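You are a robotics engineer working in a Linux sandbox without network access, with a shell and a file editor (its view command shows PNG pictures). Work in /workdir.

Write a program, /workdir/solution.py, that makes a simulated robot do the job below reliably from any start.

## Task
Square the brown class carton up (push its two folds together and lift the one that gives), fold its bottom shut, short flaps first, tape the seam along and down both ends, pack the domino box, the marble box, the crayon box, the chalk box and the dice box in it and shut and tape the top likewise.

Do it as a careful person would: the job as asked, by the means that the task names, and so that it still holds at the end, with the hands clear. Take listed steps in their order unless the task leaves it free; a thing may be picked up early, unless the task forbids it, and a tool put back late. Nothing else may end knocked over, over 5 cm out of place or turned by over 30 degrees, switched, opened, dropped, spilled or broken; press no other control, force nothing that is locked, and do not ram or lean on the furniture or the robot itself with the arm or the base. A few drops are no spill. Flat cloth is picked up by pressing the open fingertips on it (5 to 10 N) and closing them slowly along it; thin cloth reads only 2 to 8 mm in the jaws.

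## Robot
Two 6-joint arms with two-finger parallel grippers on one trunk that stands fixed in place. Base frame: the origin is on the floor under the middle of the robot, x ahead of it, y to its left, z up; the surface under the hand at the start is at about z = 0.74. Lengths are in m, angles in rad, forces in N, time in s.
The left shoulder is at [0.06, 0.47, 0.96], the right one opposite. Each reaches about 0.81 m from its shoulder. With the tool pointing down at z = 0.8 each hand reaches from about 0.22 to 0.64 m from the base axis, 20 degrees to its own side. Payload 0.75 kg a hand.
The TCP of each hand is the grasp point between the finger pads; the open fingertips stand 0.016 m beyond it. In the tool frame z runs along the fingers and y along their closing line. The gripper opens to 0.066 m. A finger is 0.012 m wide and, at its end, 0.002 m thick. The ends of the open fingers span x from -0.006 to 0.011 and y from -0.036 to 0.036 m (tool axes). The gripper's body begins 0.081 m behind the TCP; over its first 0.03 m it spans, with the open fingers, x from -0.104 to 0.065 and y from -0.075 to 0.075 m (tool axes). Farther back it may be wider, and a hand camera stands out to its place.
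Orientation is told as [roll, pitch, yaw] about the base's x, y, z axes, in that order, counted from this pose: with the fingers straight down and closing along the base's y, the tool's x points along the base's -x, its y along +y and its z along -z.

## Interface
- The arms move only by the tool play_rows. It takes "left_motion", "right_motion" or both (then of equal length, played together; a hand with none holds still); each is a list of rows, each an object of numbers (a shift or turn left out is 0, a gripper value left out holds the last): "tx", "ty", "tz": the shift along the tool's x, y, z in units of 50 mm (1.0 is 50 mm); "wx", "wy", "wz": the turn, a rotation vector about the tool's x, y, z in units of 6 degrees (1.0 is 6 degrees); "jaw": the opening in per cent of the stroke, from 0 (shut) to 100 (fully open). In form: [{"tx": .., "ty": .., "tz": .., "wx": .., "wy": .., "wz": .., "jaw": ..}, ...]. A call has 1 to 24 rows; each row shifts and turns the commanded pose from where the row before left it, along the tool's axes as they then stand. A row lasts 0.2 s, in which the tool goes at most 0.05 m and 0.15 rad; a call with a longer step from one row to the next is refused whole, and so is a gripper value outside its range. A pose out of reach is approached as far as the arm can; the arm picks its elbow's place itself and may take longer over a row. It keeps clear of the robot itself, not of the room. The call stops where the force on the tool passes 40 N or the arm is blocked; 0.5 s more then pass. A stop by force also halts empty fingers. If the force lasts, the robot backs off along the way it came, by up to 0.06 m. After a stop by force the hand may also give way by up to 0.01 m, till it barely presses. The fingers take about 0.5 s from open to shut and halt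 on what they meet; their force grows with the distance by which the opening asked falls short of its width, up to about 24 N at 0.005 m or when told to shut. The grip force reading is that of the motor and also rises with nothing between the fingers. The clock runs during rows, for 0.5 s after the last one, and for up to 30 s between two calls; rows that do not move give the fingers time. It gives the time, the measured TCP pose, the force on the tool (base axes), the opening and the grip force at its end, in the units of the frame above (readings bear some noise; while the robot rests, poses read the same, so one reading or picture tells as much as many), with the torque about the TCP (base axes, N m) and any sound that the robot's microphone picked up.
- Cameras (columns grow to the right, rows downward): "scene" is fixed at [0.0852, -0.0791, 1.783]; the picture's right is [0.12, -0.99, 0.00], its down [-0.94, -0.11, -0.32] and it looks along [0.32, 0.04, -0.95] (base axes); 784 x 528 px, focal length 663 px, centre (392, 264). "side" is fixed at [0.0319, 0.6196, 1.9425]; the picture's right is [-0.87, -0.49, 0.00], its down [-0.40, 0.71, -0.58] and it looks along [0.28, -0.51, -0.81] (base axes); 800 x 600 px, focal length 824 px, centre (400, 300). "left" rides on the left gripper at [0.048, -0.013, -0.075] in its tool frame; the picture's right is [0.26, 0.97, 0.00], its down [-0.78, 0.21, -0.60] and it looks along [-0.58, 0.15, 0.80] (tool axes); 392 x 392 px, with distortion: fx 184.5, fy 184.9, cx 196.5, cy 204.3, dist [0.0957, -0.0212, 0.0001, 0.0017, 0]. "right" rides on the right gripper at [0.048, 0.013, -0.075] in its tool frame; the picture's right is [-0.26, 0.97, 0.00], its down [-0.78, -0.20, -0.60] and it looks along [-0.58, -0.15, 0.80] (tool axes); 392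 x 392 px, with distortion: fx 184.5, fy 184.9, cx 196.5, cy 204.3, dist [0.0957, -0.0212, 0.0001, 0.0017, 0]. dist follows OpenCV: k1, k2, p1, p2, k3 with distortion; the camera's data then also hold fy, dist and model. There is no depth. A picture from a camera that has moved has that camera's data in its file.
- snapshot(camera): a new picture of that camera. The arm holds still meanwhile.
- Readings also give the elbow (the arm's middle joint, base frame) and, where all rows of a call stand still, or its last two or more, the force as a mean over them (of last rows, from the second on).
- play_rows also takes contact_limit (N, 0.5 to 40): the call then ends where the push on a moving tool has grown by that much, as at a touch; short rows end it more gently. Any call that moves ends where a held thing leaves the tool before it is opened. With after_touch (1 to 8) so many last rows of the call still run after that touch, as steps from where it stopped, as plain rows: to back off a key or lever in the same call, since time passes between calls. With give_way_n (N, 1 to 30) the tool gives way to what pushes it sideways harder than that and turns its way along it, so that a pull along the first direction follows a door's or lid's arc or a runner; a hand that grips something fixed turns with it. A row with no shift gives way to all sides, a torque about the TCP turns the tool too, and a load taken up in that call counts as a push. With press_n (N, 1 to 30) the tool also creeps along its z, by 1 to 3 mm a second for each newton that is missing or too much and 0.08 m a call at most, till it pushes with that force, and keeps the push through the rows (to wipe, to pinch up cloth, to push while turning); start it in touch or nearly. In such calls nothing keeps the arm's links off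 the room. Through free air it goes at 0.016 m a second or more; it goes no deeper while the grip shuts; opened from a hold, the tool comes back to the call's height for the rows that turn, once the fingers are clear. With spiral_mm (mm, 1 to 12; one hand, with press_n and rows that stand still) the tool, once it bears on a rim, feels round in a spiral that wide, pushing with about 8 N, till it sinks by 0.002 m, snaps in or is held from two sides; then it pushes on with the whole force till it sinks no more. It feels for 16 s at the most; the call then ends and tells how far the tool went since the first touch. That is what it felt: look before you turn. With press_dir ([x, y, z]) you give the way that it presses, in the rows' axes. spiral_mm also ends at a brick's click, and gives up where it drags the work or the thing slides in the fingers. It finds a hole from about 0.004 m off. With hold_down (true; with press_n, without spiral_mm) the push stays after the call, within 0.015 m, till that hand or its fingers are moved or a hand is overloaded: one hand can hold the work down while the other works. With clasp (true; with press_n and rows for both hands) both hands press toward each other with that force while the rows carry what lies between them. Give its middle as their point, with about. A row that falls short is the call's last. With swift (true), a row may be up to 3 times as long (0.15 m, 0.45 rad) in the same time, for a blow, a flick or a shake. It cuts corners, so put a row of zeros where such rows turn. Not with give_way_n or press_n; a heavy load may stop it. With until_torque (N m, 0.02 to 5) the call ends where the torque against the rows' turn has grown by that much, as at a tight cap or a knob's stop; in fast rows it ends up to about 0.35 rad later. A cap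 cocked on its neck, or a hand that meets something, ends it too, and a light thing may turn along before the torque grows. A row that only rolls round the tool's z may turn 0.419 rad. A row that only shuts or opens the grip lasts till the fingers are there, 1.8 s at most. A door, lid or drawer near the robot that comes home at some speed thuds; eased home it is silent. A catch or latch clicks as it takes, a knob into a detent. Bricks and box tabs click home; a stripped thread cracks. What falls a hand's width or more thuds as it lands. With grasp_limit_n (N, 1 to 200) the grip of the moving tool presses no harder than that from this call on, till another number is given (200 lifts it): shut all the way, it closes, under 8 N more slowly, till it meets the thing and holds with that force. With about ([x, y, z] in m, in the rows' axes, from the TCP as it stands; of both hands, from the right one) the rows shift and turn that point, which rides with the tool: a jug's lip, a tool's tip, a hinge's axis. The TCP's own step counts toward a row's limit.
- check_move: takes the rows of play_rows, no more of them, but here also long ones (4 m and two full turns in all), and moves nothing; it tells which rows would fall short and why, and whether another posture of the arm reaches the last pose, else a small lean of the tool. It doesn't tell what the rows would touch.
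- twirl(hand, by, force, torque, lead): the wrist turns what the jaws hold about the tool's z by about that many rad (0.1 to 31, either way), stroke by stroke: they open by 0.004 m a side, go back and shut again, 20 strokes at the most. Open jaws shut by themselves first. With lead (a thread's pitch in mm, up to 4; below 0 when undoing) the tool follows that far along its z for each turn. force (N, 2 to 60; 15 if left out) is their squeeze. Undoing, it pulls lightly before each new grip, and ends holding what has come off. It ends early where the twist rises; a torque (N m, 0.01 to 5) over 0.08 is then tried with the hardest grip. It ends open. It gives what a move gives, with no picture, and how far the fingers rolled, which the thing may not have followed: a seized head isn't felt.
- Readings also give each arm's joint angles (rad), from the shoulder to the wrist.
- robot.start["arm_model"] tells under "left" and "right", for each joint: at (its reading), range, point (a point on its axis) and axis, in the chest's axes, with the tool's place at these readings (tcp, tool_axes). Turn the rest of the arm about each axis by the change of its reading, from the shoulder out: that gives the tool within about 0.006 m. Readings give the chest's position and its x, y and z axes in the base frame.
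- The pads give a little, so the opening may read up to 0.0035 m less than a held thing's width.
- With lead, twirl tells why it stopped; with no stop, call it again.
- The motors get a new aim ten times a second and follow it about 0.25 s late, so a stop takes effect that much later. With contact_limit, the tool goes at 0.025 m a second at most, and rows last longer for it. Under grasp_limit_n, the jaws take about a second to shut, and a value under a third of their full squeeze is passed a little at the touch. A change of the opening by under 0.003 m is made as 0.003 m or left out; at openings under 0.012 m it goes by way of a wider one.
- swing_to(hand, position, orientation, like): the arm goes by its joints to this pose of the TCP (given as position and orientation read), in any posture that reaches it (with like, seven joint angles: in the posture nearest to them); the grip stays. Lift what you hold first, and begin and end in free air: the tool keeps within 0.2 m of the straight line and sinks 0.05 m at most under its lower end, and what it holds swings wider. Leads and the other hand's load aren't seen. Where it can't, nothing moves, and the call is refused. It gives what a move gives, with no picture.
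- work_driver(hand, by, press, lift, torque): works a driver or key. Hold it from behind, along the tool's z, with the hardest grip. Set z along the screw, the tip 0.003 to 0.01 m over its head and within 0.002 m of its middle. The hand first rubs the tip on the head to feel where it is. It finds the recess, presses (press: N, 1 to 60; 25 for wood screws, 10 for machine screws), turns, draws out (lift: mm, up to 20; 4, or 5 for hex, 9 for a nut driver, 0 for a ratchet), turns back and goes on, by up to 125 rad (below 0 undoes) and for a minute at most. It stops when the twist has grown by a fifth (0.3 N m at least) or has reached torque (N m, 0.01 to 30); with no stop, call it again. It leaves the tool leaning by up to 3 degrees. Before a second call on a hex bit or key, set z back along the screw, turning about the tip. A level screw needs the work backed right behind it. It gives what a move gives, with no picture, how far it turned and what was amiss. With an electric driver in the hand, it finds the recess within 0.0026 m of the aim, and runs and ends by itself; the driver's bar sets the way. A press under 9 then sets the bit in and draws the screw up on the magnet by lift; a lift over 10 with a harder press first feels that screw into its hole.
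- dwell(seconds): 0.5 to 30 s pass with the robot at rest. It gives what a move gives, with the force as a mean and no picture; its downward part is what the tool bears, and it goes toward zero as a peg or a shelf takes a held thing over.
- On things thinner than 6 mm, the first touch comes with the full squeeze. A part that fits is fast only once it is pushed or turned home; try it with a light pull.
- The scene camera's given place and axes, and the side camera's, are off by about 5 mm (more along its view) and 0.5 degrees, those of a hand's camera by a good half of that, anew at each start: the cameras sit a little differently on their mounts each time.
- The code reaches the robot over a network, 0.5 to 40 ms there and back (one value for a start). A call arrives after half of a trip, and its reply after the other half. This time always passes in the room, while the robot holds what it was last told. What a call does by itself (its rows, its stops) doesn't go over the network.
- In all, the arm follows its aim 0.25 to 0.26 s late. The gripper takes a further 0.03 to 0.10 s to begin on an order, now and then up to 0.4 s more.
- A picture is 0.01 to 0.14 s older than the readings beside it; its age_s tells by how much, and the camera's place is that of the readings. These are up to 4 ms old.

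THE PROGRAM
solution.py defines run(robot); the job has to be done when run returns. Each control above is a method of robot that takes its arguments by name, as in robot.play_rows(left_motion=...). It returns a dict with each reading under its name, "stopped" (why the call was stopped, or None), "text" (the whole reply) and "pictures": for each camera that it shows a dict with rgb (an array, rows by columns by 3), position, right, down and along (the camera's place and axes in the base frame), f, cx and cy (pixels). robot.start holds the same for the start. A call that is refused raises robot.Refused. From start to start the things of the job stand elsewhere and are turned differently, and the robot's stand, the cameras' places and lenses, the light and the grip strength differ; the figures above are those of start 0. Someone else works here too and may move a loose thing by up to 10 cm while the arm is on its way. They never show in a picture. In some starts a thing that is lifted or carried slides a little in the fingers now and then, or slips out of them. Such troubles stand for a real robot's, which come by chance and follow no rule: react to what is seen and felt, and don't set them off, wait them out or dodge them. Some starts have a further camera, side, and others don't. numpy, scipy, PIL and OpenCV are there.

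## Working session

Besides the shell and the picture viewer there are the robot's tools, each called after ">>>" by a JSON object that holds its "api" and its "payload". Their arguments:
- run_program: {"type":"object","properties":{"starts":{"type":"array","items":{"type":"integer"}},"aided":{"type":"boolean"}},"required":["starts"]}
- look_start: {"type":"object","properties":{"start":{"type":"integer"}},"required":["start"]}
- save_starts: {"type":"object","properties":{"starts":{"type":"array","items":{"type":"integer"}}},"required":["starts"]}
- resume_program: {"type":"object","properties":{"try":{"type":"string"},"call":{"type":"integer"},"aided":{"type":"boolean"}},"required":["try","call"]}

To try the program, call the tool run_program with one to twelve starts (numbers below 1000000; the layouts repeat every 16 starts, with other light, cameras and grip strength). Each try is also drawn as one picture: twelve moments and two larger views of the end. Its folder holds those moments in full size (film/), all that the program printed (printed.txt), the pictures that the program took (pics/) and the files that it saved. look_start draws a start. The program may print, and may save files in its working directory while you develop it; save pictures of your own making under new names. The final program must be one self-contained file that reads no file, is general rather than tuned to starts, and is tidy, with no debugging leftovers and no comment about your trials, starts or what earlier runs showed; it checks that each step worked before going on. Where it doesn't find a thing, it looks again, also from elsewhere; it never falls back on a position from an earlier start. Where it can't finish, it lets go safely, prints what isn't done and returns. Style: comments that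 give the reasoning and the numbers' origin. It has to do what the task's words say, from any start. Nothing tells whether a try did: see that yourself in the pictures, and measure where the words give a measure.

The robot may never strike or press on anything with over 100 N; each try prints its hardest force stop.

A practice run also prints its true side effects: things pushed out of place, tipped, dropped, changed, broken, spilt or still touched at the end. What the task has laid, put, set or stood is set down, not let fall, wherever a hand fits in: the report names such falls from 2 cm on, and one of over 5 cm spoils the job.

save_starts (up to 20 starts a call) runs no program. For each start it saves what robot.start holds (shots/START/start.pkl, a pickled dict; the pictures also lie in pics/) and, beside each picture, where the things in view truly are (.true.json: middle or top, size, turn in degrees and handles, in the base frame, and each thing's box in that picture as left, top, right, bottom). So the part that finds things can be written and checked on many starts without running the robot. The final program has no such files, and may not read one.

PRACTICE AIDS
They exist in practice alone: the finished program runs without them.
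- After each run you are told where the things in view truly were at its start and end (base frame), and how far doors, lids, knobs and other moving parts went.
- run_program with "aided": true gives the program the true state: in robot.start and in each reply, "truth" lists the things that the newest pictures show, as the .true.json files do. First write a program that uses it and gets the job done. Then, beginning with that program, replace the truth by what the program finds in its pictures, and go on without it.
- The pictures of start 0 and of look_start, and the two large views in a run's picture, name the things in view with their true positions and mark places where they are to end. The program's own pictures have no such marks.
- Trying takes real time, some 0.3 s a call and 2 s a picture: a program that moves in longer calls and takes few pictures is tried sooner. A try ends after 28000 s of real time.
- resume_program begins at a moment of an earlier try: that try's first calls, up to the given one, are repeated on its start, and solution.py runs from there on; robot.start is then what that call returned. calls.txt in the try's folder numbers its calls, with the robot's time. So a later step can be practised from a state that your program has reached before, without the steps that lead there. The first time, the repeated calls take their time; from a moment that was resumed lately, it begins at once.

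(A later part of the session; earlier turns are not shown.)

>>> {"api": "run_program", "payload": {"starts": [39,40,41,42,43,44,45,46]}}

```text
start 39: the program ran to its end; ended at 1871 s after 1084 calls; force stops 0; side effects: none; picture: runs/123_start39/film.png
truly, at the start (base frame, m): brown class carton middle [0.358, -0.093, 0.742], turned -81.0 degrees; domino box middle [0.428, 0.225, 0.767], turned -107.0 degrees; brown class carton inside top [0.314, -0.1, 0.828], turned -81.0 degrees; marble box middle [0.449, 0.358, 0.768], turned -114.0 degrees; crayon box middle [0.608, 0.298, 0.763], turned -112.0 degrees; chalk box middle [0.522, 0.191, 0.762], turned -105.0 degrees; dice box middle [0.527, 0.326, 0.765], turned -108.0 degrees; brown class carton left bottom flap middle [0.264, -0.072, 0.749], turned to 0.0 degrees (shut 90.0, open 0.0); brown class carton left wall middle [0.353, -0.058, 0.749], turned to 2.0 degrees (shut 90.0, open 0.0); brown class carton front bottom flap middle [0.265, -0.107, 0.742], turned to 0.0 degrees (shut 90.0, open 0.0); brown class carton left top flap middle [0.442, -0.045, 0.749], turned to 0.0 degrees (shut 90.0, open 0.0); brown class carton front top flap middle [0.451, -0.079, 0.742], turned to 0.0 degrees (shut 90.0, open 0.0); brown class carton back bottom flap middle [0.291, -0.275, 0.752], turned to 0.0 degrees (shut 90.0, open 0.0); brown class carton back wall middle [0.384, -0.261, 0.752], turned to 178.0 degrees (shut 90.0, open 0.0); goods board middle [0.506, 0.263, 0.744], turned 160.0 degrees; brown class carton back top flap middle [0.476, -0.247, 0.752], turned to 0.0 degrees (shut 90.0, open 0.0)
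truly, at the end (base frame, m): brown class carton middle [0.425, -0.105, 0.792], turned -48.0 degrees; domino box middle [0.423, -0.175, 0.765], turned 130.0 degrees; brown class carton inside top [0.361, -0.164, 0.748], turned -48.0 degrees; marble box middle [0.375, -0.245, 0.766], turned 131.0 degrees; crayon box middle [0.291, -0.153, 0.761], turned 131.0 degrees; chalk box middle [0.347, -0.096, 0.76], turned -47.0 degrees; dice box middle [0.295, -0.156, 0.791], turned -51.0 degrees
truly, parts that move: brown class carton left bottom flap turns from 90 (shut) to 0 (open) degrees: 0 at the start, -2 to 125.2 on the way, 89.7 at the end; brown class carton left wall turns from 90 (shut) to 0 (open) degrees: 2 at the start, 2 to 135 on the way, 90.6 at the end; brown class carton front bottom flap turns from 90 (shut) to 0 (open) degrees: 0 at the start, -28 to 90.3 on the way, 90 at the end; brown class carton left top flap turns from 90 (shut) to 0 (open) degrees: 0 at the start, -1.9 to 109.1 on the way, 90 at the end; brown class carton front top flap turns from 90 (shut) to 0 (open) degrees: 0 at the start, -23.6 to 90.3 on the way, 90.3 at the end; brown class carton back bottom flap turns from 90 (shut) to 0 (open) degrees: 0 at the start, -31.5 to 90.3 on the way, 90 at the end; brown class carton back wall turns from 90 (shut) to 0 (open) degrees: 178 at the start, 45 to 178 on the way, 89.4 at the end; brown class carton back top flap turns from 90 (shut) to 0 (open) degrees: 0 at the start, -28.9 to 90.3 on the way, 90.2 at the end

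start 40: the program ran to its end; ended at 2033 s after 1212 calls; force stops 0; side effects: none; picture: runs/123_start40/film.png
truly, at the start (base frame, m): brown class carton middle [0.438, -0.16, 0.742], turned -100.0 degrees; domino box middle [0.448, 0.252, 0.767], turned 175.0 degrees; brown class carton inside top [0.394, -0.152, 0.828], turned -100.0 degrees; marble box middle [0.583, 0.259, 0.768], turned 168.0 degrees; crayon box middle [0.556, 0.091, 0.763], turned 170.0 degrees; chalk box middle [0.434, 0.153, 0.762], turned 177.0 degrees; dice box middle [0.567, 0.176, 0.765], turned 174.0 degrees; brown class carton left bottom flap middle [0.355, -0.11, 0.749], turned to 0.0 degrees (shut 90.0, open 0.0); brown class carton front bottom flap middle [0.345, -0.144, 0.742], turned to 0.0 degrees (shut 90.0, open 0.0); brown class carton left wall middle [0.444, -0.125, 0.749], turned to 2.0 degrees (shut 90.0, open 0.0); brown class carton back bottom flap middle [0.316, -0.311, 0.752], turned to 0.0 degrees (shut 90.0, open 0.0); brown class carton back wall middle [0.409, -0.327, 0.752], turned to 178.0 degrees (shut 90.0, open 0.0); brown class carton right bottom flap middle [0.314, -0.347, 0.745], turned to -0.0 degrees (shut 90.0, open 0.0); brown class carton left top flap middle [0.533, -0.141, 0.749], turned to 0.0 degrees (shut 90.0, open 0.0); brown class carton front top flap middle [0.53, -0.176, 0.742], turned to 0.0 degrees (shut 90.0, open 0.0); goods board middle [0.501, 0.184, 0.744], turned 82.0 degrees
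truly, at the end (base frame, m): brown class carton middle [0.432, -0.101, 0.792], turned -47.0 degrees; domino box middle [0.427, -0.166, 0.765], turned 126.0 degrees; brown class carton inside top [0.369, -0.16, 0.748], turned -47.0 degrees; marble box middle [0.378, -0.238, 0.766], turned -50.0 degrees; crayon box middle [0.297, -0.142, 0.761], turned 133.0 degrees; chalk box middle [0.354, -0.089, 0.76], turned -52.0 degrees; dice box middle [0.305, -0.152, 0.791], turned 133.0 degrees
truly, parts that move: brown class carton left bottom flap turns from 90 (shut) to 0 (open) degrees: 0 at the start, -3.2 to 126.3 on the way, 89.7 at the end; brown class carton front bottom flap turns from 90 (shut) to 0 (open) degrees: 0 at the start, -27.7 to 90.3 on the way, 90 at the end; brown class carton left wall turns from 90 (shut) to 0 (open) degrees: 2 at the start, 2 to 135 on the way, 89.9 at the end; brown class carton back bottom flap turns from 90 (shut) to 0 (open) degrees: 0 at the start, -29.2 to 90.3 on the way, 90 at the end; brown class carton back wall turns from 90 (shut) to 0 (open) degrees: 178 at the start, 45 to 178 on the way, 90.1 at the end; brown class carton right bottom flap turns from 90 (shut) to 0 (open) degrees: -0 at the start, -0 to 116.7 on the way, 89.7 at the end; brown class carton left top flap turns from 90 (shut) to 0 (open) degrees: 0 at the start, -1.3 to 107.9 on the way, 90 at the end; brown class carton front top flap turns from 90 (shut) to 0 (open) degrees: 0 at the start, -25.1 to 90.3 on the way, 90.3 at the end
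Trying to shut the bottom and tape one half of it: stopped in row 6 (right hand): the held thing left the tool; the commanded pose is now the measured one.

start 41: the program ran to its end; ended at 2258 s after 1327 calls; force stops 0; side effects: none; picture: runs/123_start41/film.png
truly, at the start (base frame, m): brown class carton middle [0.41, -0.146, 0.742], turned -70.0 degrees; domino box middle [0.448, 0.272, 0.767], turned 131.0 degrees; brown class carton inside top [0.368, -0.161, 0.828], turned -70.0 degrees; marble box middle [0.55, 0.184, 0.768], turned 124.0 degrees; crayon box middle [0.414, 0.081, 0.763], turned 126.0 degrees; chalk box middle [0.369, 0.21, 0.762], turned 133.0 degrees; dice box middle [0.481, 0.135, 0.765], turned 130.0 degrees; brown class carton left wall middle [0.399, -0.113, 0.749], turned to 2.0 degrees (shut 90.0, open 0.0); brown class carton left bottom flap middle [0.314, -0.144, 0.749], turned to 0.0 degrees (shut 90.0, open 0.0); brown class carton front bottom flap middle [0.322, -0.178, 0.742], turned to 0.0 degrees (shut 90.0, open 0.0); brown class carton left top flap middle [0.483, -0.083, 0.749], turned to 0.0 degrees (shut 90.0, open 0.0); brown class carton front top flap middle [0.499, -0.115, 0.742], turned to 0.0 degrees (shut 90.0, open 0.0); brown class carton back wall middle [0.467, -0.307, 0.752], turned to 178.0 degrees (shut 90.0, open 0.0); brown class carton back bottom flap middle [0.379, -0.338, 0.752], turned to 0.0 degrees (shut 90.0, open 0.0); brown class carton back top flap middle [0.556, -0.275, 0.752], turned to 0.0 degrees (shut 90.0, open 0.0); brown class carton right wall middle [0.479, -0.34, 0.745], turned to 2.0 degrees (shut 90.0, open 0.0)
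truly, at the end (base frame, m): brown class carton middle [0.432, -0.099, 0.792], turned -47.0 degrees; domino box middle [0.43, -0.164, 0.765], turned -49.0 degrees; brown class carton inside top [0.368, -0.158, 0.748], turned -47.0 degrees; marble box middle [0.385, -0.235, 0.766], turned -49.0 degrees; crayon box middle [0.3, -0.147, 0.761], turned 133.0 degrees; chalk box middle [0.357, -0.091, 0.76], turned -53.0 degrees; dice box middle [0.308, -0.152, 0.791], turned 133.0 degrees; blue tape gun middle [0.425, -0.561, 0.769], turned 28.0 degrees
truly, parts that move: brown class carton left wall turns from 90 (shut) to 0 (open) degrees: 2 at the start, 2 to 135 on the way, 89 at the end; brown class carton left bottom flap turns from 90 (shut) to 0 (open) degrees: 0 at the start, -0.7 to 126.6 on the way, 89.7 at the end; brown class carton front bottom flap turns from 90 (shut) to 0 (open) degrees: 0 at the start, -29.4 to 90.3 on the way, 90 at the end; brown class carton left top flap turns from 90 (shut) to 0 (open) degrees: 0 at the start, -1 to 110.3 on the way, 89.9 at the end; brown class carton front top flap turns from 90 (shut) to 0 (open) degrees: 0 at the start, -23.8 to 90.3 on the way, 90.2 at the end; brown class carton back wall turns from 90 (shut) to 0 (open) degrees: 178 at the start, 45 to 178 on the way, 91 at the end; brown class carton back bottom flap turns from 90 (shut) to 0 (open) degrees: 0 at the start, -29.7 to 90.3 on the way, 90 at the end; brown class carton back top flap turns from 90 (shut) to 0 (open) degrees: 0 at the start, -30.6 to 90.3 on the way, 90 at the end
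Trying to pack the crayon box: stopped in row 6 (right hand): the held thing left the tool; the commanded pose is now the measured one.
Trying to shut the top and tape one half of it: stopped in row 18 (right hand): the held thing left the tool; the commanded pose is now the measured one.

start 42: the program ran to its end; ended at 2202 s after 1243 calls; force stops 0; side effects: none; picture: runs/123_start42/film.png
truly, at the start (base frame, m): brown class carton middle [0.469, -0.203, 0.742], turned -63.0 degrees; domino box middle [0.53, 0.037, 0.767], turned -16.0 degrees; brown class carton inside top [0.43, -0.223, 0.828], turned -63.0 degrees; marble box middle [0.397, 0.056, 0.768], turned -23.0 degrees; crayon box middle [0.454, 0.216, 0.763], turned -21.0 degrees; chalk box middle [0.563, 0.132, 0.762], turned -14.0 degrees; dice box middle [0.428, 0.134, 0.765], turned -17.0 degrees; brown class carton back bottom flap middle [0.462, -0.397, 0.752], turned to 0.0 degrees (shut 90.0, open 0.0); brown class carton back wall middle [0.546, -0.355, 0.752], turned to 178.0 degrees (shut 90.0, open 0.0); brown class carton right bottom flap middle [0.482, -0.427, 0.745], turned to -0.0 degrees (shut 90.0, open 0.0); brown class carton front bottom flap middle [0.386, -0.246, 0.742], turned to 0.0 degrees (shut 90.0, open 0.0); brown class carton left bottom flap middle [0.373, -0.212, 0.749], turned to 0.0 degrees (shut 90.0, open 0.0); brown class carton right wall middle [0.562, -0.387, 0.745], turned to 2.0 degrees (shut 90.0, open 0.0); brown class carton left wall middle [0.454, -0.172, 0.749], turned to 2.0 degrees (shut 90.0, open 0.0); goods board middle [0.491, 0.114, 0.744], turned -109.0 degrees; brown class carton back top flap middle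 [0.63, -0.313, 0.752], turned to 0.0 degrees (shut 90.0, open 0.0)
truly, at the end (base frame, m): brown class carton middle [0.438, -0.103, 0.792], turned -48.0 degrees; domino box middle [0.438, -0.176, 0.765], turned 128.0 degrees; brown class carton inside top [0.373, -0.161, 0.748], turned -48.0 degrees; marble box middle [0.388, -0.242, 0.766], turned 132.0 degrees; crayon box middle [0.303, -0.145, 0.761], turned 133.0 degrees; chalk box middle [0.366, -0.089, 0.76], turned -48.0 degrees; dice box middle [0.314, -0.15, 0.791], turned -47.0 degrees; blue tape gun middle [0.479, -0.605, 0.769], turned 7.0 degrees
truly, parts that move: brown class carton back bottom flap turns from 90 (shut) to 0 (open) degrees: 0 at the start, -28.6 to 90.3 on the way, 90 at the end; brown class carton back wall turns from 90 (shut) to 0 (open) degrees: 178 at the start, 45 to 178 on the way, 92.2 at the end; brown class carton right bottom flap turns from 90 (shut) to 0 (open) degrees: -0 at the start, -2.6 to 117.1 on the way, 89.7 at the end; brown class carton front bottom flap turns from 90 (shut) to 0 (open) degrees: 0 at the start, -25.1 to 90.3 on the way, 90 at the end; brown class carton left bottom flap turns from 90 (shut) to 0 (open) degrees: 0 at the start, -5.4 to 126.4 on the way, 89.7 at the end; brown class carton right wall turns from 90 (shut) to 0 (open) degrees: 2 at the start, 2 to 135 on the way, 87.8 at the end; brown class carton left wall turns from 90 (shut) to 0 (open) degrees: 2 at the start, 2 to 135 on the way, 87.8 at the end; brown class carton back top flap turns from 90 (shut) to 0 (open) degrees: 0 at the start, -30.3 to 90.3 on the way, 89.9 at the end
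Trying to shut the bottom and tape one half of it: stopped in row 6 (right hand): the held thing left the tool; the commanded pose is now the measured one.
Trying to pack the domino box: stopped in row 6 (right hand): the held thing left the tool; the commanded pose is now the measured one.
Trying to pack the marble box: stopped in row 6 (left hand): the held thing left the tool; the commanded pose is now the measured one.

start 43: the program ran to its end; ended at 474 s after 231 calls; force stops 0; side effects: none; picture: runs/123_start43/film.png
truly, at the start (base frame, m): brown class carton middle [0.43, -0.121, 0.742], turned -102.0 degrees; domino box middle [0.586, 0.092, 0.767], turned -6.0 degrees; brown class carton inside top [0.386, -0.111, 0.828], turned -102.0 degrees; marble box middle [0.452, 0.086, 0.768], turned -13.0 degrees; crayon box middle [0.479, 0.254, 0.763], turned -11.0 degrees; chalk box middle [0.601, 0.191, 0.762], turned -4.0 degrees; dice box middle [0.468, 0.168, 0.765], turned -7.0 degrees; goods board middle [0.534, 0.16, 0.744], turned -99.0 degrees; brown class carton left bottom flap middle [0.35, -0.067, 0.749], turned to 0.0 degrees (shut 90.0, open 0.0); brown class carton front bottom flap middle [0.338, -0.101, 0.742], turned to 0.0 degrees (shut 90.0, open 0.0); brown class carton back bottom flap middle [0.302, -0.267, 0.752], turned to 0.0 degrees (shut 90.0, open 0.0); brown class carton left wall middle [0.437, -0.087, 0.749], turned to 2.0 degrees (shut 90.0, open 0.0); brown class carton back wall middle [0.394, -0.287, 0.752], turned to 178.0 degrees (shut 90.0, open 0.0); brown class carton right bottom flap middle [0.298, -0.302, 0.745], turned to -0.0 degrees (shut 90.0, open 0.0); brown class carton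 right wall middle [0.386, -0.321, 0.745], turned to 2.0 degrees (shut 90.0, open 0.0); brown class carton left top flap middle [0.525, -0.106, 0.749], turned to 0.0 degrees (shut 90.0, open 0.0)
truly, at the end (base frame, m): domino box middle [0.586, 0.093, 0.767], turned -6.0 degrees; brown class carton inside top [0.309, -0.11, 0.828], turned -83.0 degrees; marble box middle [0.452, 0.087, 0.768], turned -12.0 degrees; crayon box middle [0.479, 0.255, 0.763], turned -11.0 degrees; chalk box middle [0.601, 0.192, 0.762], turned -4.0 degrees; dice box middle [0.469, 0.169, 0.765], turned -6.0 degrees
truly, parts that move: brown class carton left bottom flap turns from 90 (shut) to 0 (open) degrees: 0 at the start, -0.5 to 0 on the way, -0.2 at the end; brown class carton front bottom flap turns from 90 (shut) to 0 (open) degrees: 0 at the start, 0 to 1.3 on the way, 0.7 at the end; brown class carton back bottom flap turns from 90 (shut) to 0 (open) degrees: 0 at the start, -30.5 to 0 on the way, -11.2 at the end; brown class carton left wall turns from 90 (shut) to 0 (open) degrees: 2 at the start, 2 to 114 on the way, 22 at the end; brown class carton back wall turns from 90 (shut) to 0 (open) degrees: 178 at the start, 66 to 178 on the way, 158 at the end; brown class carton right bottom flap turns from 90 (shut) to 0 (open) degrees: -0 at the start, -0 to 1.7 on the way, 1 at the end; brown class carton right wall turns from 90 (shut) to 0 (open) degrees: 2 at the start, 2 to 114 on the way, 22 at the end; brown class carton left top flap turns from 90 (shut) to 0 (open) degrees: 0 at the start, -3.8 to 0 on the way, -0.5 at the end
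Trying to stand the carton up: the carton is not to be seen.
Trying to stand the carton up: the carton is not to be seen.
Trying to stand the carton up: the carton is not to be seen.
Trying to stand the carton up: the carton is not to be seen.
Trying to stand the carton up: the carton is not to be seen.
Trying to stand the carton up: the carton is not to be seen.
failed 2 Snag('given up')

start 44: the program ran to its end; ended at 1962 s after 1151 calls; force stops 0; side effects: none; picture: runs/123_start44/film.png
truly, at the start (base frame, m): brown class carton middle [0.396, -0.162, 0.742], turned -101.0 degrees; domino box middle [0.512, 0.089, 0.767], turned 15.0 degrees; brown class carton inside top [0.352, -0.153, 0.828], turned -101.0 degrees; marble box middle [0.389, 0.036, 0.768], turned 8.0 degrees; crayon box middle [0.355, 0.203, 0.763], turned 10.0 degrees; chalk box middle [0.492, 0.187, 0.762], turned 17.0 degrees; dice box middle [0.375, 0.119, 0.765], turned 14.0 degrees; brown class carton back wall middle [0.363, -0.329, 0.752], turned to 178.0 degrees (shut 90.0, open 0.0); brown class carton back top flap middle [0.455, -0.347, 0.752], turned to 0.0 degrees (shut 90.0, open 0.0); brown class carton left wall middle [0.402, -0.128, 0.749], turned to 2.0 degrees (shut 90.0, open 0.0); brown class carton front top flap middle [0.488, -0.18, 0.742], turned to 0.0 degrees (shut 90.0, open 0.0); brown class carton left top flap middle [0.491, -0.145, 0.749], turned to 0.0 degrees (shut 90.0, open 0.0); brown class carton right wall middle [0.356, -0.363, 0.745], turned to 2.0 degrees (shut 90.0, open 0.0); brown class carton back bottom flap middle [0.27, -0.31, 0.752], turned to 0.0 degrees (shut 90.0, open 0.0); brown class carton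 front bottom flap middle [0.304, -0.144, 0.742], turned to 0.0 degrees (shut 90.0, open 0.0); brown class carton right top flap middle [0.444, -0.381, 0.745], turned to -0.0 degrees (shut 90.0, open 0.0)
truly, at the end (base frame, m): brown class carton middle [0.43, -0.112, 0.792], turned -47.0 degrees; domino box middle [0.422, -0.178, 0.765], turned -54.0 degrees; brown class carton inside top [0.366, -0.171, 0.748], turned -47.0 degrees; marble box middle [0.372, -0.253, 0.766], turned 130.0 degrees; crayon box middle [0.3, -0.158, 0.761], turned -49.0 degrees; chalk box middle [0.351, -0.1, 0.76], turned 127.0 degrees; dice box middle [0.305, -0.165, 0.791], turned 131.0 degrees
truly, parts that move: brown class carton back wall turns from 90 (shut) to 0 (open) degrees: 178 at the start, 45 to 178 on the way, 88.7 at the end; brown class carton back top flap turns from 90 (shut) to 0 (open) degrees: 0 at the start, -31.9 to 90.3 on the way, 90.2 at the end; brown class carton left wall turns from 90 (shut) to 0 (open) degrees: 2 at the start, 2 to 135 on the way, 91.3 at the end; brown class carton front top flap turns from 90 (shut) to 0 (open) degrees: 0 at the start, -24 to 90.3 on the way, 90.3 at the end; brown class carton left top flap turns from 90 (shut) to 0 (open) degrees: 0 at the start, -0.8 to 109.3 on the way, 90 at the end; brown class carton right wall turns from 90 (shut) to 0 (open) degrees: 2 at the start, 2 to 135 on the way, 91.3 at the end; brown class carton back bottom flap turns from 90 (shut) to 0 (open) degrees: 0 at the start, -28 to 90.3 on the way, 90 at the end; brown class carton front bottom flap turns from 90 (shut) to 0 (open) degrees: 0 at the start, -26.7 to 90.3 on the way, 90 at the end
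Trying to pack the marble box: a finger has come down on the marble box.

start 45: the program ran to its end; ended at 2044 s after 1233 calls; force stops 0; side effects: none; picture: runs/123_start45/film.png
truly, at the start (base frame, m): brown class carton middle [0.411, -0.039, 0.742], turned -62.0 degrees; domino box middle [0.381, 0.269, 0.767], turned -96.0 degrees; brown class carton inside top [0.372, -0.059, 0.828], turned -62.0 degrees; marble box middle [0.376, 0.404, 0.768], turned -103.0 degrees; crayon box middle [0.543, 0.375, 0.763], turned -101.0 degrees; chalk box middle [0.48, 0.254, 0.762], turned -94.0 degrees; dice box middle [0.458, 0.387, 0.765], turned -97.0 degrees; brown class carton left bottom flap middle [0.315, -0.049, 0.749], turned to 0.0 degrees (shut 90.0, open 0.0); brown class carton front bottom flap middle [0.328, -0.082, 0.742], turned to 0.0 degrees (shut 90.0, open 0.0); brown class carton left wall middle [0.395, -0.008, 0.749], turned to 2.0 degrees (shut 90.0, open 0.0); brown class carton left top flap middle [0.475, 0.034, 0.749], turned to 0.0 degrees (shut 90.0, open 0.0); brown class carton back bottom flap middle [0.406, -0.233, 0.752], turned to 0.0 degrees (shut 90.0, open 0.0); brown class carton front top flap middle [0.494, 0.005, 0.742], turned to 0.0 degrees (shut 90.0, open 0.0); brown class carton back wall middle [0.49, -0.189, 0.752], turned to 178.0 degrees (shut 90.0, open 0.0); goods board middle [0.45, 0.321, 0.744], turned 171.0 degrees; brown class carton back top flap middle [0.573, -0.146, 0.752], turned to 0.0 degrees (shut 90.0, open 0.0)
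truly, at the end (base frame, m): brown class carton middle [0.434, -0.095, 0.792], turned -48.0 degrees; domino box middle [0.429, -0.158, 0.765], turned 131.0 degrees; brown class carton inside top [0.37, -0.154, 0.748], turned -48.0 degrees; marble box middle [0.386, -0.235, 0.766], turned 133.0 degrees; crayon box middle [0.303, -0.133, 0.761], turned -47.0 degrees; chalk box middle [0.353, -0.079, 0.76], turned -54.0 degrees; dice box middle [0.31, -0.146, 0.791], turned -47.0 degrees
truly, parts that move: brown class carton left bottom flap turns from 90 (shut) to 0 (open) degrees: 0 at the start, -2.2 to 126.1 on the way, 89.7 at the end; brown class carton front bottom flap turns from 90 (shut) to 0 (open) degrees: 0 at the start, -30.3 to 90.3 on the way, 90 at the end; brown class carton left wall turns from 90 (shut) to 0 (open) degrees: 2 at the start, 2 to 135 on the way, 87.8 at the end; brown class carton left top flap turns from 90 (shut) to 0 (open) degrees: 0 at the start, -1.4 to 107.1 on the way, 90 at the end; brown class carton back bottom flap turns from 90 (shut) to 0 (open) degrees: 0 at the start, -29.3 to 90.3 on the way, 90 at the end; brown class carton front top flap turns from 90 (shut) to 0 (open) degrees: 0 at the start, -23.6 to 90.3 on the way, 90.3 at the end; brown class carton back wall turns from 90 (shut) to 0 (open) degrees: 178 at the start, 45 to 178 on the way, 92.2 at the end; brown class carton back top flap turns from 90 (shut) to 0 (open) degrees: 0 at the start, -32.3 to 90.3 on the way, 90.1 at the end
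Trying to shut the bottom and tape one half of it: the carton has slid from under the left hand.
Trying to pack the domino box: stopped in row 5 (left hand): the held thing left the tool; the commanded pose is now the measured one.

start 46: the program ran to its end; ended at 442 s after 213 calls; force stops 0; side effects: class goods was pushed out of place; picture: runs/123_start46/film.png
truly, at the start (base frame, m): brown class carton middle [0.386, -0.141, 0.742], turned -107.0 degrees; domino box middle [0.382, 0.201, 0.767], turned -174.0 degrees; brown class carton inside top [0.344, -0.128, 0.828], turned -107.0 degrees; marble box middle [0.513, 0.234, 0.768], turned 179.0 degrees; crayon box middle [0.52, 0.064, 0.763], turned -179.0 degrees; chalk box middle [0.388, 0.101, 0.762], turned -172.0 degrees; dice box middle [0.513, 0.15, 0.765], turned -175.0 degrees; brown class carton left bottom flap middle [0.311, -0.081, 0.749], turned to 0.0 degrees (shut 90.0, open 0.0); brown class carton left wall middle [0.396, -0.107, 0.749], turned to 2.0 degrees (shut 90.0, open 0.0); brown class carton front bottom flap middle [0.296, -0.113, 0.742], turned to 0.0 degrees (shut 90.0, open 0.0); goods board middle [0.448, 0.144, 0.744], turned 93.0 degrees; brown class carton left top flap middle [0.482, -0.134, 0.749], turned to 0.0 degrees (shut 90.0, open 0.0); brown class carton back bottom flap middle [0.246, -0.275, 0.752], turned to 0.0 degrees (shut 90.0, open 0.0); brown class carton back wall middle [0.336, -0.303, 0.752], turned to 178.0 degrees (shut 90.0, open 0.0); brown class carton front top flap middle [0.476, -0.168, 0.742], turned to 0.0 degrees (shut 90.0, open 0.0); brown class carton back top flap middle [0.426, -0.331, 0.752], turned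 to 0.0 degrees (shut 90.0, open 0.0)
truly, at the end (base frame, m): brown class carton middle [0.395, -0.092, 0.742], turned -41.0 degrees; domino box middle [0.38, 0.291, 0.767], turned 175.0 degrees; brown class carton inside top [0.366, -0.126, 0.828], turned -41.0 degrees; marble box middle [0.514, 0.297, 0.768], turned 167.0 degrees; crayon box middle [0.487, 0.133, 0.763], turned 165.0 degrees; chalk box middle [0.365, 0.192, 0.762], turned 177.0 degrees; dice box middle [0.497, 0.215, 0.765], turned 173.0 degrees; blue tape gun middle [0.406, -0.535, 0.769], turned -13.0 degrees
truly, parts that move: brown class carton left bottom flap turns from 90 (shut) to 0 (open) degrees: 0 at the start, 0 to 0 on the way, 0 at the end; brown class carton left wall turns from 90 (shut) to 0 (open) degrees: 2 at the start, 2 to 119.9 on the way, 22.1 at the end; brown class carton front bottom flap turns from 90 (shut) to 0 (open) degrees: 0 at the start, 0 to 1.1 on the way, 1.1 at the end; brown class carton left top flap turns from 90 (shut) to 0 (open) degrees: 0 at the start, -4.9 to 0 on the way, -0.7 at the end; brown class carton back bottom flap turns from 90 (shut) to 0 (open) degrees: 0 at the start, -33.7 to 0.1 on the way, -14.4 at the end; brown class carton back wall turns from 90 (shut) to 0 (open) degrees: 178 at the start, 60.1 to 178 on the way, 157.9 at the end; brown class carton front top flap turns from 90 (shut) to 0 (open) degrees: 0 at the start, 0 to 5 on the way, 0.5 at the end; brown class carton back top flap turns from 90 (shut) to 0 (open) degrees: 0 at the start, -0.9 to 0.4 on the way, 0 at the end
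Trying to stand the carton up: the carton is not to be seen.
Trying to stand the carton up: the carton is not to be seen.
Trying to stand the carton up: the carton is not to be seen.
Trying to stand the carton up: the carton is not to be seen.
Trying to stand the carton up: the carton is not to be seen.
Trying to stand the carton up: the carton is not to be seen.
failed 2 Snag('given up')
```

```bash
cd /workdir; grep -v '    ~' runs/123_start43/log.txt | cut -c1-200 | head -60; echo; grep -n 'def ' src/40_job.py
```

```text
0 #### step 0 look round t=0
2 blank [   0.427   -0.119 -102.875] 0.996
45 blank [   0.427   -0.116 -102.5  ] 0.992
45 calibrated B(0.430,-0.112 y-101.1 c0) 0.508 [ 0.403 -0.059  0.281 -3.578  1.698 -4.166] [ 2.819 -0.367 -0.227 -3.885 -2.251 -3.441] [ 47.203 -11.287 -75.603] [ 44.676  12.567 -72.818]
46 blank [   0.43   -0.11 -101.  ] 0.995
46 box domino [  0.584   0.103 176.   ] 0.138
46 box marble [  0.447   0.092 -13.5  ] 0.204
46 box crayon [ 0.473  0.268 -9.5  ] 0.439
46 box chalk [ 0.598  0.206 -2.   ] 0.382
46 box dice [ 0.464  0.18  -6.   ] 0.392
46 board [ 0.53   0.173 81.75 ] 0.937
46 gun Gun(handle=array([ 0.412, -0.497,  0.769]), yaw=np.float64(-24.75), side=1) 0.887 0.878
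46 #### step 1 square the carton up t=100
46 blank [   0.43   -0.11 -101.  ] 0.995
46 slide B(0.430,-0.110 y-101.0 c0) B(0.410,-0.090 y-80.0 c0) -0.001 0.012
57 pressed [-0.    -0.    -0.009] [-5.5 -4.1 14.4]
63 fit B(0.421,-0.089 y-86.0 c1) 0.990 0.021
63 blank [  0.421  -0.089 -85.75 ] 0.998
63 slide B(0.421,-0.089 y-85.8 c0) B(0.410,-0.090 y-80.0 c0) 0.002 0.012
73 pressed [-0.    -0.    -0.009] [-3.3 -3.3 13.7]
80 fit B(0.412,-0.100 y-86.0 c1) 0.990 0.020
80 blank [  0.411  -0.099 -85.375] 0.997
80 slide B(0.411,-0.099 y-85.4 c0) B(0.410,-0.090 y-80.0 c0) 0.011 0.012
90 down [0.385 0.039 0.756] [-2.7  3.8  7.4] [ 0.437 -0.413  0.761] [-1.7 -1.3  9.7]
95 push (-5.939 10.600 0.000 0.756) (0.129 -1.800 -0.002 0.767)
96 push (-6.120 11.500 0.000 0.756) (0.816 -1.600 -0.002 0.767)
97 push (-7.246 9.600 -0.000 0.756) (0.539 -0.700 -0.002 0.767)
98 push (-5.120 8.600 -0.000 0.756) (1.303 -1.200 -0.003 0.766)
99 push (-5.387 10.000 -0.000 0.756) (0.603 -1.100 -0.003 0.767)
100 push (-6.136 7.900 -0.000 0.757) (2.370 -1.400 -0.008 0.766)
101 push (-5.018 9.900 0.000 0.756) (7.505 -0.500 -0.016 0.766)
102 push (-8.644 15.900 0.000 0.756) (9.588 0.700 -0.023 0.766)
103 push (-8.221 16.200 -0.000 0.756) (13.763 2.000 -0.029 0.767)
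134 fit B(0.391,-0.076 y-86.1 c46) 0.987 0.012
134 #### step 2 stand the carton up t=229
134 fit B(0.390,-0.078 y-86.1 c46) 0.988 0.011
134 stand (20 45 C(0.400,-0.180 y-55.0 c58 L0 R0 N0 F0)) 0.021
154 fit C(0.392,-0.137 y-81.1 c91 L55 R-4 N-38 F79) 0.990 0.249
164 fit C(0.330,-0.169 y-117.0 c58 L39 R37 N85 F0) 0.936 0.253
164 SNAG stand the carton up the carton is not to be seen search:1045 < carton:1125 < leave:1699 < stand_up:1689
165 == snag t=290 None
167 fit C(0.392,-0.142 y-81.5 c90 L52 R-1 N-38 F75) 0.990 0.255
177 fit C(0.342,-0.163 y-120.0 c68 L39 R60 N96 F80) 0.970 0.227
177 SNAG stand the carton up the carton is not to be seen search:1045 < carton:1125
178 == snag t=325 None
180 fit C(0.395,-0.138 y-80.8 c90 L59 R-3 N-42 F74) 0.982 0.239
190 fit C(0.342,-0.161 y-122.0 c69 L39 R58 N96 F82) 0.972 0.225
190 SNAG stand the carton up the carton is not to be seen search:1045 < carton:1125
191 == snag t=361 None
193 fit C(0.374,-0.149 y-64.4 c74 L39 R-1 N-24 F71) 0.926 0.303
203 fit C(0.342,-0.159 y-119.9 c68 L39 R58 N94 F78) 0.976 0.227
203 SNAG stand the carton up the carton is not to be seen search:1045 < carton:1125
204 == snag t=396 None
206 fit C(0.394,-0.142 y-81.2 c90 L51 R0 N-40 F73) 0.988 0.248
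216 fit C(0.336,-0.140 y-49.0 c90 L52 R-1 N3 F76) 0.894 0.290
216 SNAG stand the carton up the carton is not to be seen search:1045 < carton:1125
217 == snag t=432 None
219 fit C(0.392,-0.142 y-81.5 c90 L52 R-1 N-38 F75) 0.990 0.256
229 fit C(0.342,-0.160 y-122.2 c69 L39 R56 N98 F83) 0.974 0.222
229 SNAG stand the carton up the carton is not to be seen search:1045 < carton:1125

5:    def __init__(self, robot):
14:    def clearance(self, points, but=()):
17:    def hand_room(self, hand, poses, opening=STROKE):
20:    def park(self, *hands):
27:    def clear_of(hand, pose, by):
33:    def raised(hand, pose, by):
41:    def arrive(self, goals, jaws, back=0.05, tolerance=0.003):
51:    def withdraw(self, *hands, by=0.11):
56:    def unload(self, hand):
62:    def pinch(self, *hands):
68:    def drag(self, start, end, jaw):
83:    def survey(self):
90:    def stop_room(self, blank, ahead):
93:    def stop_place(self, blank):
96:    def room_to_square(self, blank, floor=-1):
97:        def rooms():
104:    def make_room(self):
121:    def slide_flat(self, goal):
126:    def see_blank(self):
131:    def opened(self):
135:    def push_folds(self, blank):
163:    def square(self):
216:    def tube_pinch(tube, tilt, bend):
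225:    def room_to_hold(self, carton, floor=-1):
226:        def rooms():
232:    def stand_up(self):
240:        def path(option):
252:        def room(option, floor):
253:            def rooms():
280:    def leave(self, carton, *hands):
290:    def take_hold(self, hands=HANDS):
295:    def haul(self, goal, hands=HANDS, lift=0.0, pieces=2):
299:        def poses(part):
307:    def fetch(self):
321:    def spread_and_leave(self):
329:    def room_to_shut(self, carton, floor=-1):
330:        def rooms():
341:    def bench(self, rim):
347:    def keep_at_bench(self, needed):
364:    def shear(self, corner):
376:    def true_up(self):
395:    def fold_short_flaps(self):
400:        def poses(angle):
419:    def crease_far_flap(self):
425:        def folder(angle):
439:    def fold_far_flap(self):
451:        def pusher(angle):
467:    def see_held(self, *sides):
475:    def fold_near_flap(self):
479:        def pusher(angle):
496:    def shut(self):
508:    def straddle(self):
517:    def way_to(gun):
520:        def path(option):
529:    def grip_gun(self, newtons):
534:    def take_gun(self):
554:    def find_gun(self, views=()):
565:    def room_behind(self, gun, floor=None):
572:    def gun_rest(self):
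578:    def plan_lay_gun(self, gun, goal):
586:        def arc(place, camera, sweep):
590:        def room(path, floor=None):
598:    def plan_drag_gun(self, gun, goal):
606:        def room(shift, floor):
607:            def rooms():
617:    def plan_topple_gun(self, gun, goal):
623:        def poses(option):
627:        def room(option, floor):
634:    def lay_gun(self, goal):
645:        def lay():
658:    def bring_gun(self, goal, good_enough):
666:    def ready_gun(self):
670:    def return_gun(self):
673:    def put_gun_back(self):
685:    def tape_half(self):
714:    def seam_taped(self):
718:    def turn_round(self):
725:    def plan_clasps(self, path, edge, options):
727:        def room(clasp):
735:    def carry(self, path, clasps, give, outcome):
739:        def poses(box, squeeze):
742:        def move(box, squeeze, step):
766:    def slide(self, goal, good_enough):
770:        def strokes():
792:    def turn_over(self):
794:        def plan(start):
816:    def floor(self, place):
822:    def box_in(self, views, name, near=None):
823:        def where(place):       # the gun is as blue as the chalk box
828:    def room_to_grip(self, hand, name, box, grip, floor=-1):
830:        def rooms():
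837:    def stowing_grip(self, name, box):
841:    def plan_hand_over(self, name):
847:        def room(spot, floor):
848:            def rooms():
861:    def find_box(self, name):
866:    def take(self, hand, name, grip):
904:    def set_down(self, hand, pose):
915:    def stow(self, name):
931:    def get_box(self, name):
948:    def pack(self, name):
969:    def come_away(self):
990:    def persist(self, what, step):
1005:    def steps(self):
1006:        def sealing(side):
1016:def run(robot):
```

View /workdir/runs/123_start43/film.png

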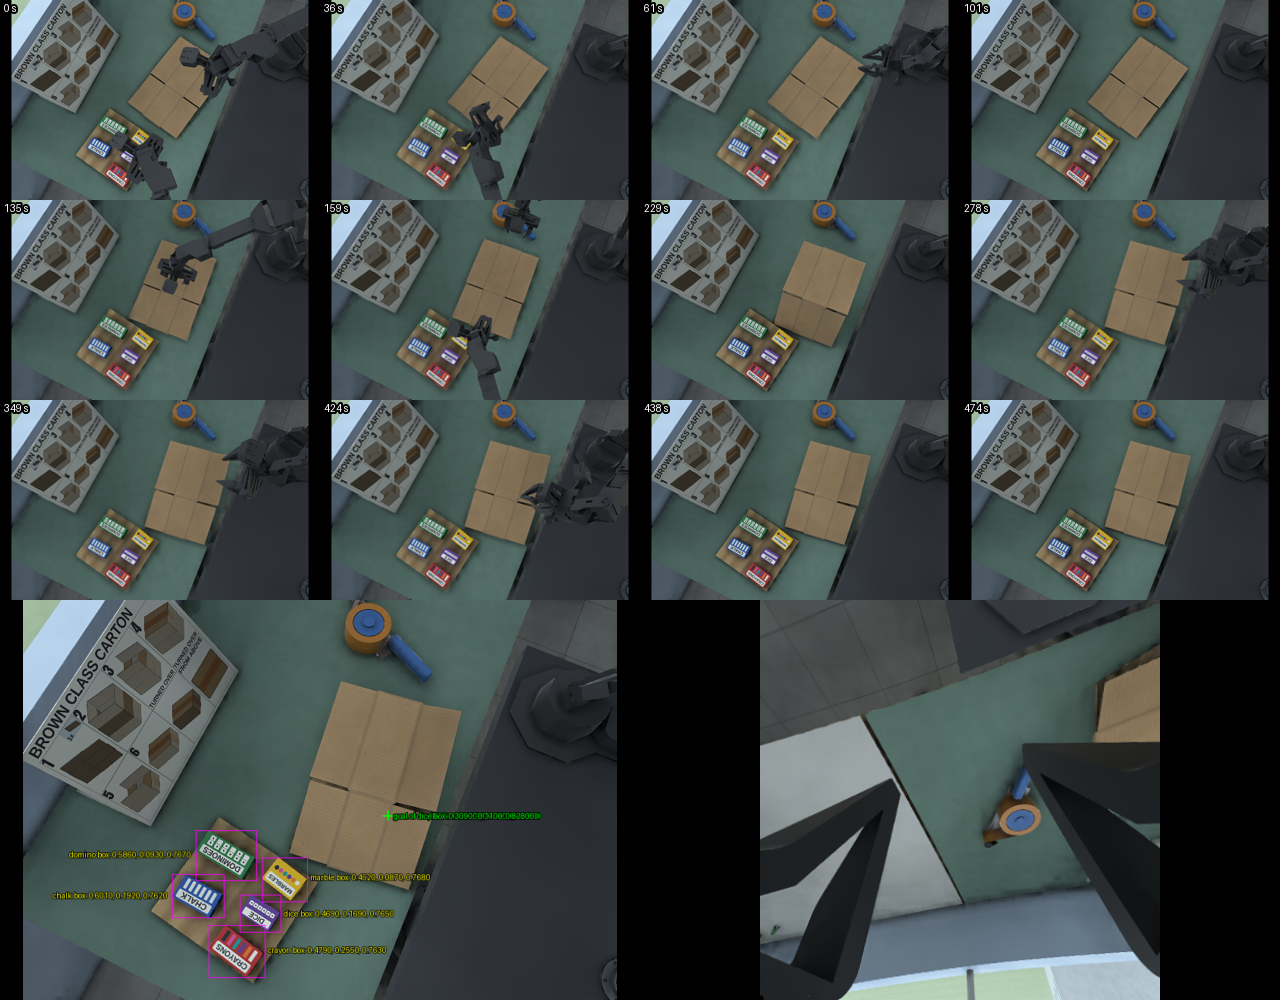

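```bash
cd /workdir; sed -n 126,290p src/40_job.py
```

```text
    def see_blank(self):
        self.blank = self.blank and self.eyes.tube(self.blank)
        if not self.blank or self.blank.corner < 10:
            self.blank = self.eyes.blank()

    def opened(self):
        """Whether the carton stands open so far that the hand gets at its flap over the deck."""
        return self.blank.corner > 30 and max(self.hand_room('right', self.tube_pinch(self.blank, tilt, 45)) for tilt in (10, 0, -15)) > 0.003

    def push_folds(self, blank):
        """Push until the folds are felt. The right fingertips have to meet theirs at its middle, 4 to 6 mm over the
        table: lower, they wedge under it and lift the carton unopened, and higher, they climb onto it."""
        arms = self.arms
        table = arms.pose('right')[0][2]
        start = shifted(lifter_pose(blank, blank.corner), Z * (table + 0.0045 - lifter_pose(blank, 0)[0][2]))
        for tries in range(1, 5):
            arms.go('right', start, step=0.012)
            arms.settle('right', tolerance=0.002, rounds=3)
            slack = max(0, arms.force('right') @ blank.u)
            for _ in range(16):
                arms.follow({'left': [arms.aim['left']], 'right': [shifted(arms.aim['right'], -0.007 * blank.u)]})
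                self.note('push', *[(arms.force(hand) @ blank.u, arms.force(hand)[2], arms.missing(hand) @ blank.u, arms.pose(hand)[0][2]) for hand in HANDS])
                height, borne, push = arms.pose('right')[0][2] - table, arms.force('right')[2], arms.force('right') @ blank.u - slack
                climbed = height > 0.0052 and borne > np.clip(push, 4.5, 9)
                if climbed or push > 12:
                    break
                arms.correct('right', free=blank.u)
                arms.correct('left', free=Z, gain=0.6)
            else:
                raise Snag('the folds were not felt between the hands')
            if not climbed and (height > 0.0037 or borne > 4.5 or tries == 4):
                return
            self.note('again', height, borne)
            back = arms.pose('right')[0] + (0.025 if climbed else 0.012) * blank.u - start[0]
            start = shifted(start, blank.u * (back @ blank.u) + Z * (-0.002 if climbed else 0.0052 - height))
        raise Snag('the fingers have climbed onto the fold')

    def square(self):
        """The left hand stops one fold, the right hand pushes the other one toward it and lifts it as it gives."""
        self.see_blank()
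        if self.opened():
            return
        self.make_room()
        # The card's thickness makes a flat carton look open by 10 degrees, and the fingers must not pass over the fold.
        arms, blank = self.arms, replace(self.blank, corner=max(0, self.blank.corner - 15))
        ahead = self.stop_place(blank)
        goals = {'left': stop_pose(blank, ahead), 'right': lifter_pose(blank, 0)}
        arms.travel({hand: shifted(pose, 0.09 * Z) for hand, pose in goals.items()}, {'left': 0, 'right': 100})
        arms.follow({hand: [shifted(pose, 0.02 * Z)] for hand, pose in goals.items()})
        arms.settle(*HANDS, rounds=2)
        arms.touch_down(*HANDS)
        self.note('down', arms.pose('left')[0], arms.force('left'), arms.pose('right')[0], arms.force('right'))
        flat = blank.corner < 8
        if flat:
            self.push_folds(blank)
        else:       # it gives at once, with nothing to feel; the stop and the fingers take up 24 mm of play
            arms.go('right', shifted(lifter_pose(blank, blank.corner), -0.024 * blank.u), step=0.012)
        # The fingers rise with the fold, for it would bind if it had to slide on them, and ease off if the push grows.
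        felt = {'left': arms.pose('left')[0] - goals['left'][0], 'right': arms.pose('right')[0] - lifter_pose(blank, blank.corner)[0]}
        push = max(0.013, -arms.missing('right') @ blank.u)
        radius = WIDTH - push
        for corner in np.arange(blank.corner + 5, 101, 5):
            spoke = blank.u * cos(corner) + Z * sin(corner)
            poses = {'right': lifter_pose(blank, corner, radius)}
            if corner > 30:
                poses['left'] = stop_pose(blank, ahead, corner)
            arms.follow({hand: [shifted(pose, felt[hand])] for hand, pose in poses.items()}, step=0.01)
            if flat and corner < 25 and arms.force('right') @ spoke < 4:
                raise Snag('the fingers have slipped off the fold')
            if 25 < corner < 50 and arms.force('right') @ blank.u > 13.5:      # an opening carton takes about 7 N here
                arms.go('right', shifted(lifter_pose(blank, 5, WIDTH + 0.005), felt['right']), step=0.012)
                raise Snag('the carton rises without opening')
            if corner > 75 and arms.missing('left')[2] > 0.035:
                raise Snag('the left hand does not get up the wall')
            for hand in poses:
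                arms.correct(hand, free=spoke if hand == 'right' else None, gain=0.6, limit=0.055)
            # Once the fold is up, half the push does; the whole of it would keep the soft left arm down on the table.
            eased = WIDTH - max(0.013, push * np.interp(corner, (15, 30), (1, 0.5)))
            radius = max(eased, radius + np.clip(0.001 * (arms.force('right') @ spoke - 12), 0, 0.006)) if corner > 15 else radius
        # Opened past square and kept there, the creases hold it up against its own weight.
        arms.wait(20)
        for corner in range(90, 29, -10):
            arms.go('right', shifted(lifter_pose(blank, corner), felt['right'] - 0.025 * Z + 0.0004 * (90 - corner) * blank.u), step=0.012)
        arms.follow({'left': [backed(arms.aim['left'], 0.08)], 'right': [backed(arms.aim['right'], 0.1)]}, step=0.02)
        self.park()
        self.blank = self.eyes.tube(replace(blank, corner=45))
        if not self.opened():
            raise Snag('the carton has not opened')

    @staticmethod
    def tube_pinch(tube, tilt, bend):
        """Fingers astride the uppermost bottom flap of the lying tube, straight above its centre of weight. The flap is
        level when they go round it. They bend it up, or their grip would press the tube flat. The three poses of that."""
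        hinge = tube.at(WIDTH / 2 * cos(tube.corner), -WALL / 2, 0.002 + WIDTH * sin(tube.corner))
        up = Z * sin(bend) - tube.ahead * cos(bend)
        axes = frame(-up * cos(tilt) - tube.u * sin(tilt), tube.u)
        astride = hinge - tube.ahead * (FLAP - 0.022), axes
        return [backed(astride, 0.06), astride, (hinge + up * (FLAP - 0.022), axes)]

    def room_to_hold(self, carton, floor=-1):
        def rooms():
            yield self.clearance(carton.footprint()) + 0.005
            for hand, pose in haul_poses(carton).items():
                yield reach(hand, [backed(pose, 0.05), pose])
        return least_of(rooms(), floor)

    def stand_up(self):
        """Take the tube by a bottom flap and stand it on its top flaps, so that the bottom is uppermost."""
        if self.carton:
            return      # the last try has left it standing after all
        self.square()
        arms, tube = self.arms, self.blank
        along = -WIDTH / 2 * cos(tube.corner)

        def path(option):
            tilt, bend, carton = option
            poses = self.tube_pinch(tube, tilt, bend)
            point, axes = pinch_pose(carton, 'far', along, tilt, 0)
            start, end = poses[-1], (point, axes @ turn(Z, 180))
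            for part in np.linspace(0, 1, 9):
                point, axes = between(start, end, part)
                # The tube's lowest edge swings through below the hand and has to stay over the table.
                hang = (1.7 * FLAP + WALL) * sin(90 * part) + WIDTH * sin(tube.corner) * cos(90 * part)
                poses.append((point + Z * max(0.025, TABLE + hang + 0.03 - point[2]), axes))
            return poses + [end]

        def room(option, floor):
            def rooms():
                yield self.clearance(option[2].footprint()) / 2
                poses = path(option)
                yield self.hand_room('right', poses + [backed(poses[-1], 0.04)])
            return least_of(rooms(), floor)

        # Relieved of its own weight, the tube opens by some 10 degrees more.
        places = Carton(np.array([0.4, -0.18, 0]), -55, RIM_ON_FLAPS, tube.corner + 11).nearby(0.05, 15)
        option = roomiest(((tilt, bend, carton) for carton in places for bend in (20, 30, 38, 45) for tilt in (10, 20, 0, -15)),
                          room, 'stand the carton up', enough=0.02)
        self.note('stand', option, room(option, -1))
        poses = path(option)
        arms.travel({'right': shifted(poses[0], 0.09 * Z)}, {'right': 100})
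        arms.go('right', poses[0])
        arms.settle('right', rounds=2)
        arms.go('right', poses[1], step=0.02)
        arms.go('right', shifted(poses[2], 0.004 * Z), step=0.012)
        arms.settle('right', rounds=2)
        self.pinch('right')
        arms.follow({'right': poses[3:-1]}, step=0.025)
        if arms.force('right')[2] > 15:
            raise Snag('the carton has caught on the table')
        arms.settle('right', rounds=2)
        arms.go('right', poses[-1], step=0.008)
        arms.settle('right', rounds=2, free=Z)
        self.leave(option[2], 'right')

    def leave(self, carton, *hands):
        """Let go of the carton, which should now be like this, and see how it is. The hands first rise off the flaps,
        for an arm lags on its way up, and a finger would hook the short flap."""
        self.carton = carton
        self.arms.let_go(dict.fromkeys(hands, 100))
        self.arms.follow({hand: [self.raised(hand, backed(self.arms.aim[hand], 0.015), 0.06)] for hand in hands}, step=0.02)
        self.arms.follow({hand: [self.clear_of(hand, self.arms.aim[hand], 0.07)] for hand in hands})
        self.park(*hands)
        self.carton = self.eyes.carton(carton)

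    def take_hold(self, hands=HANDS):
```

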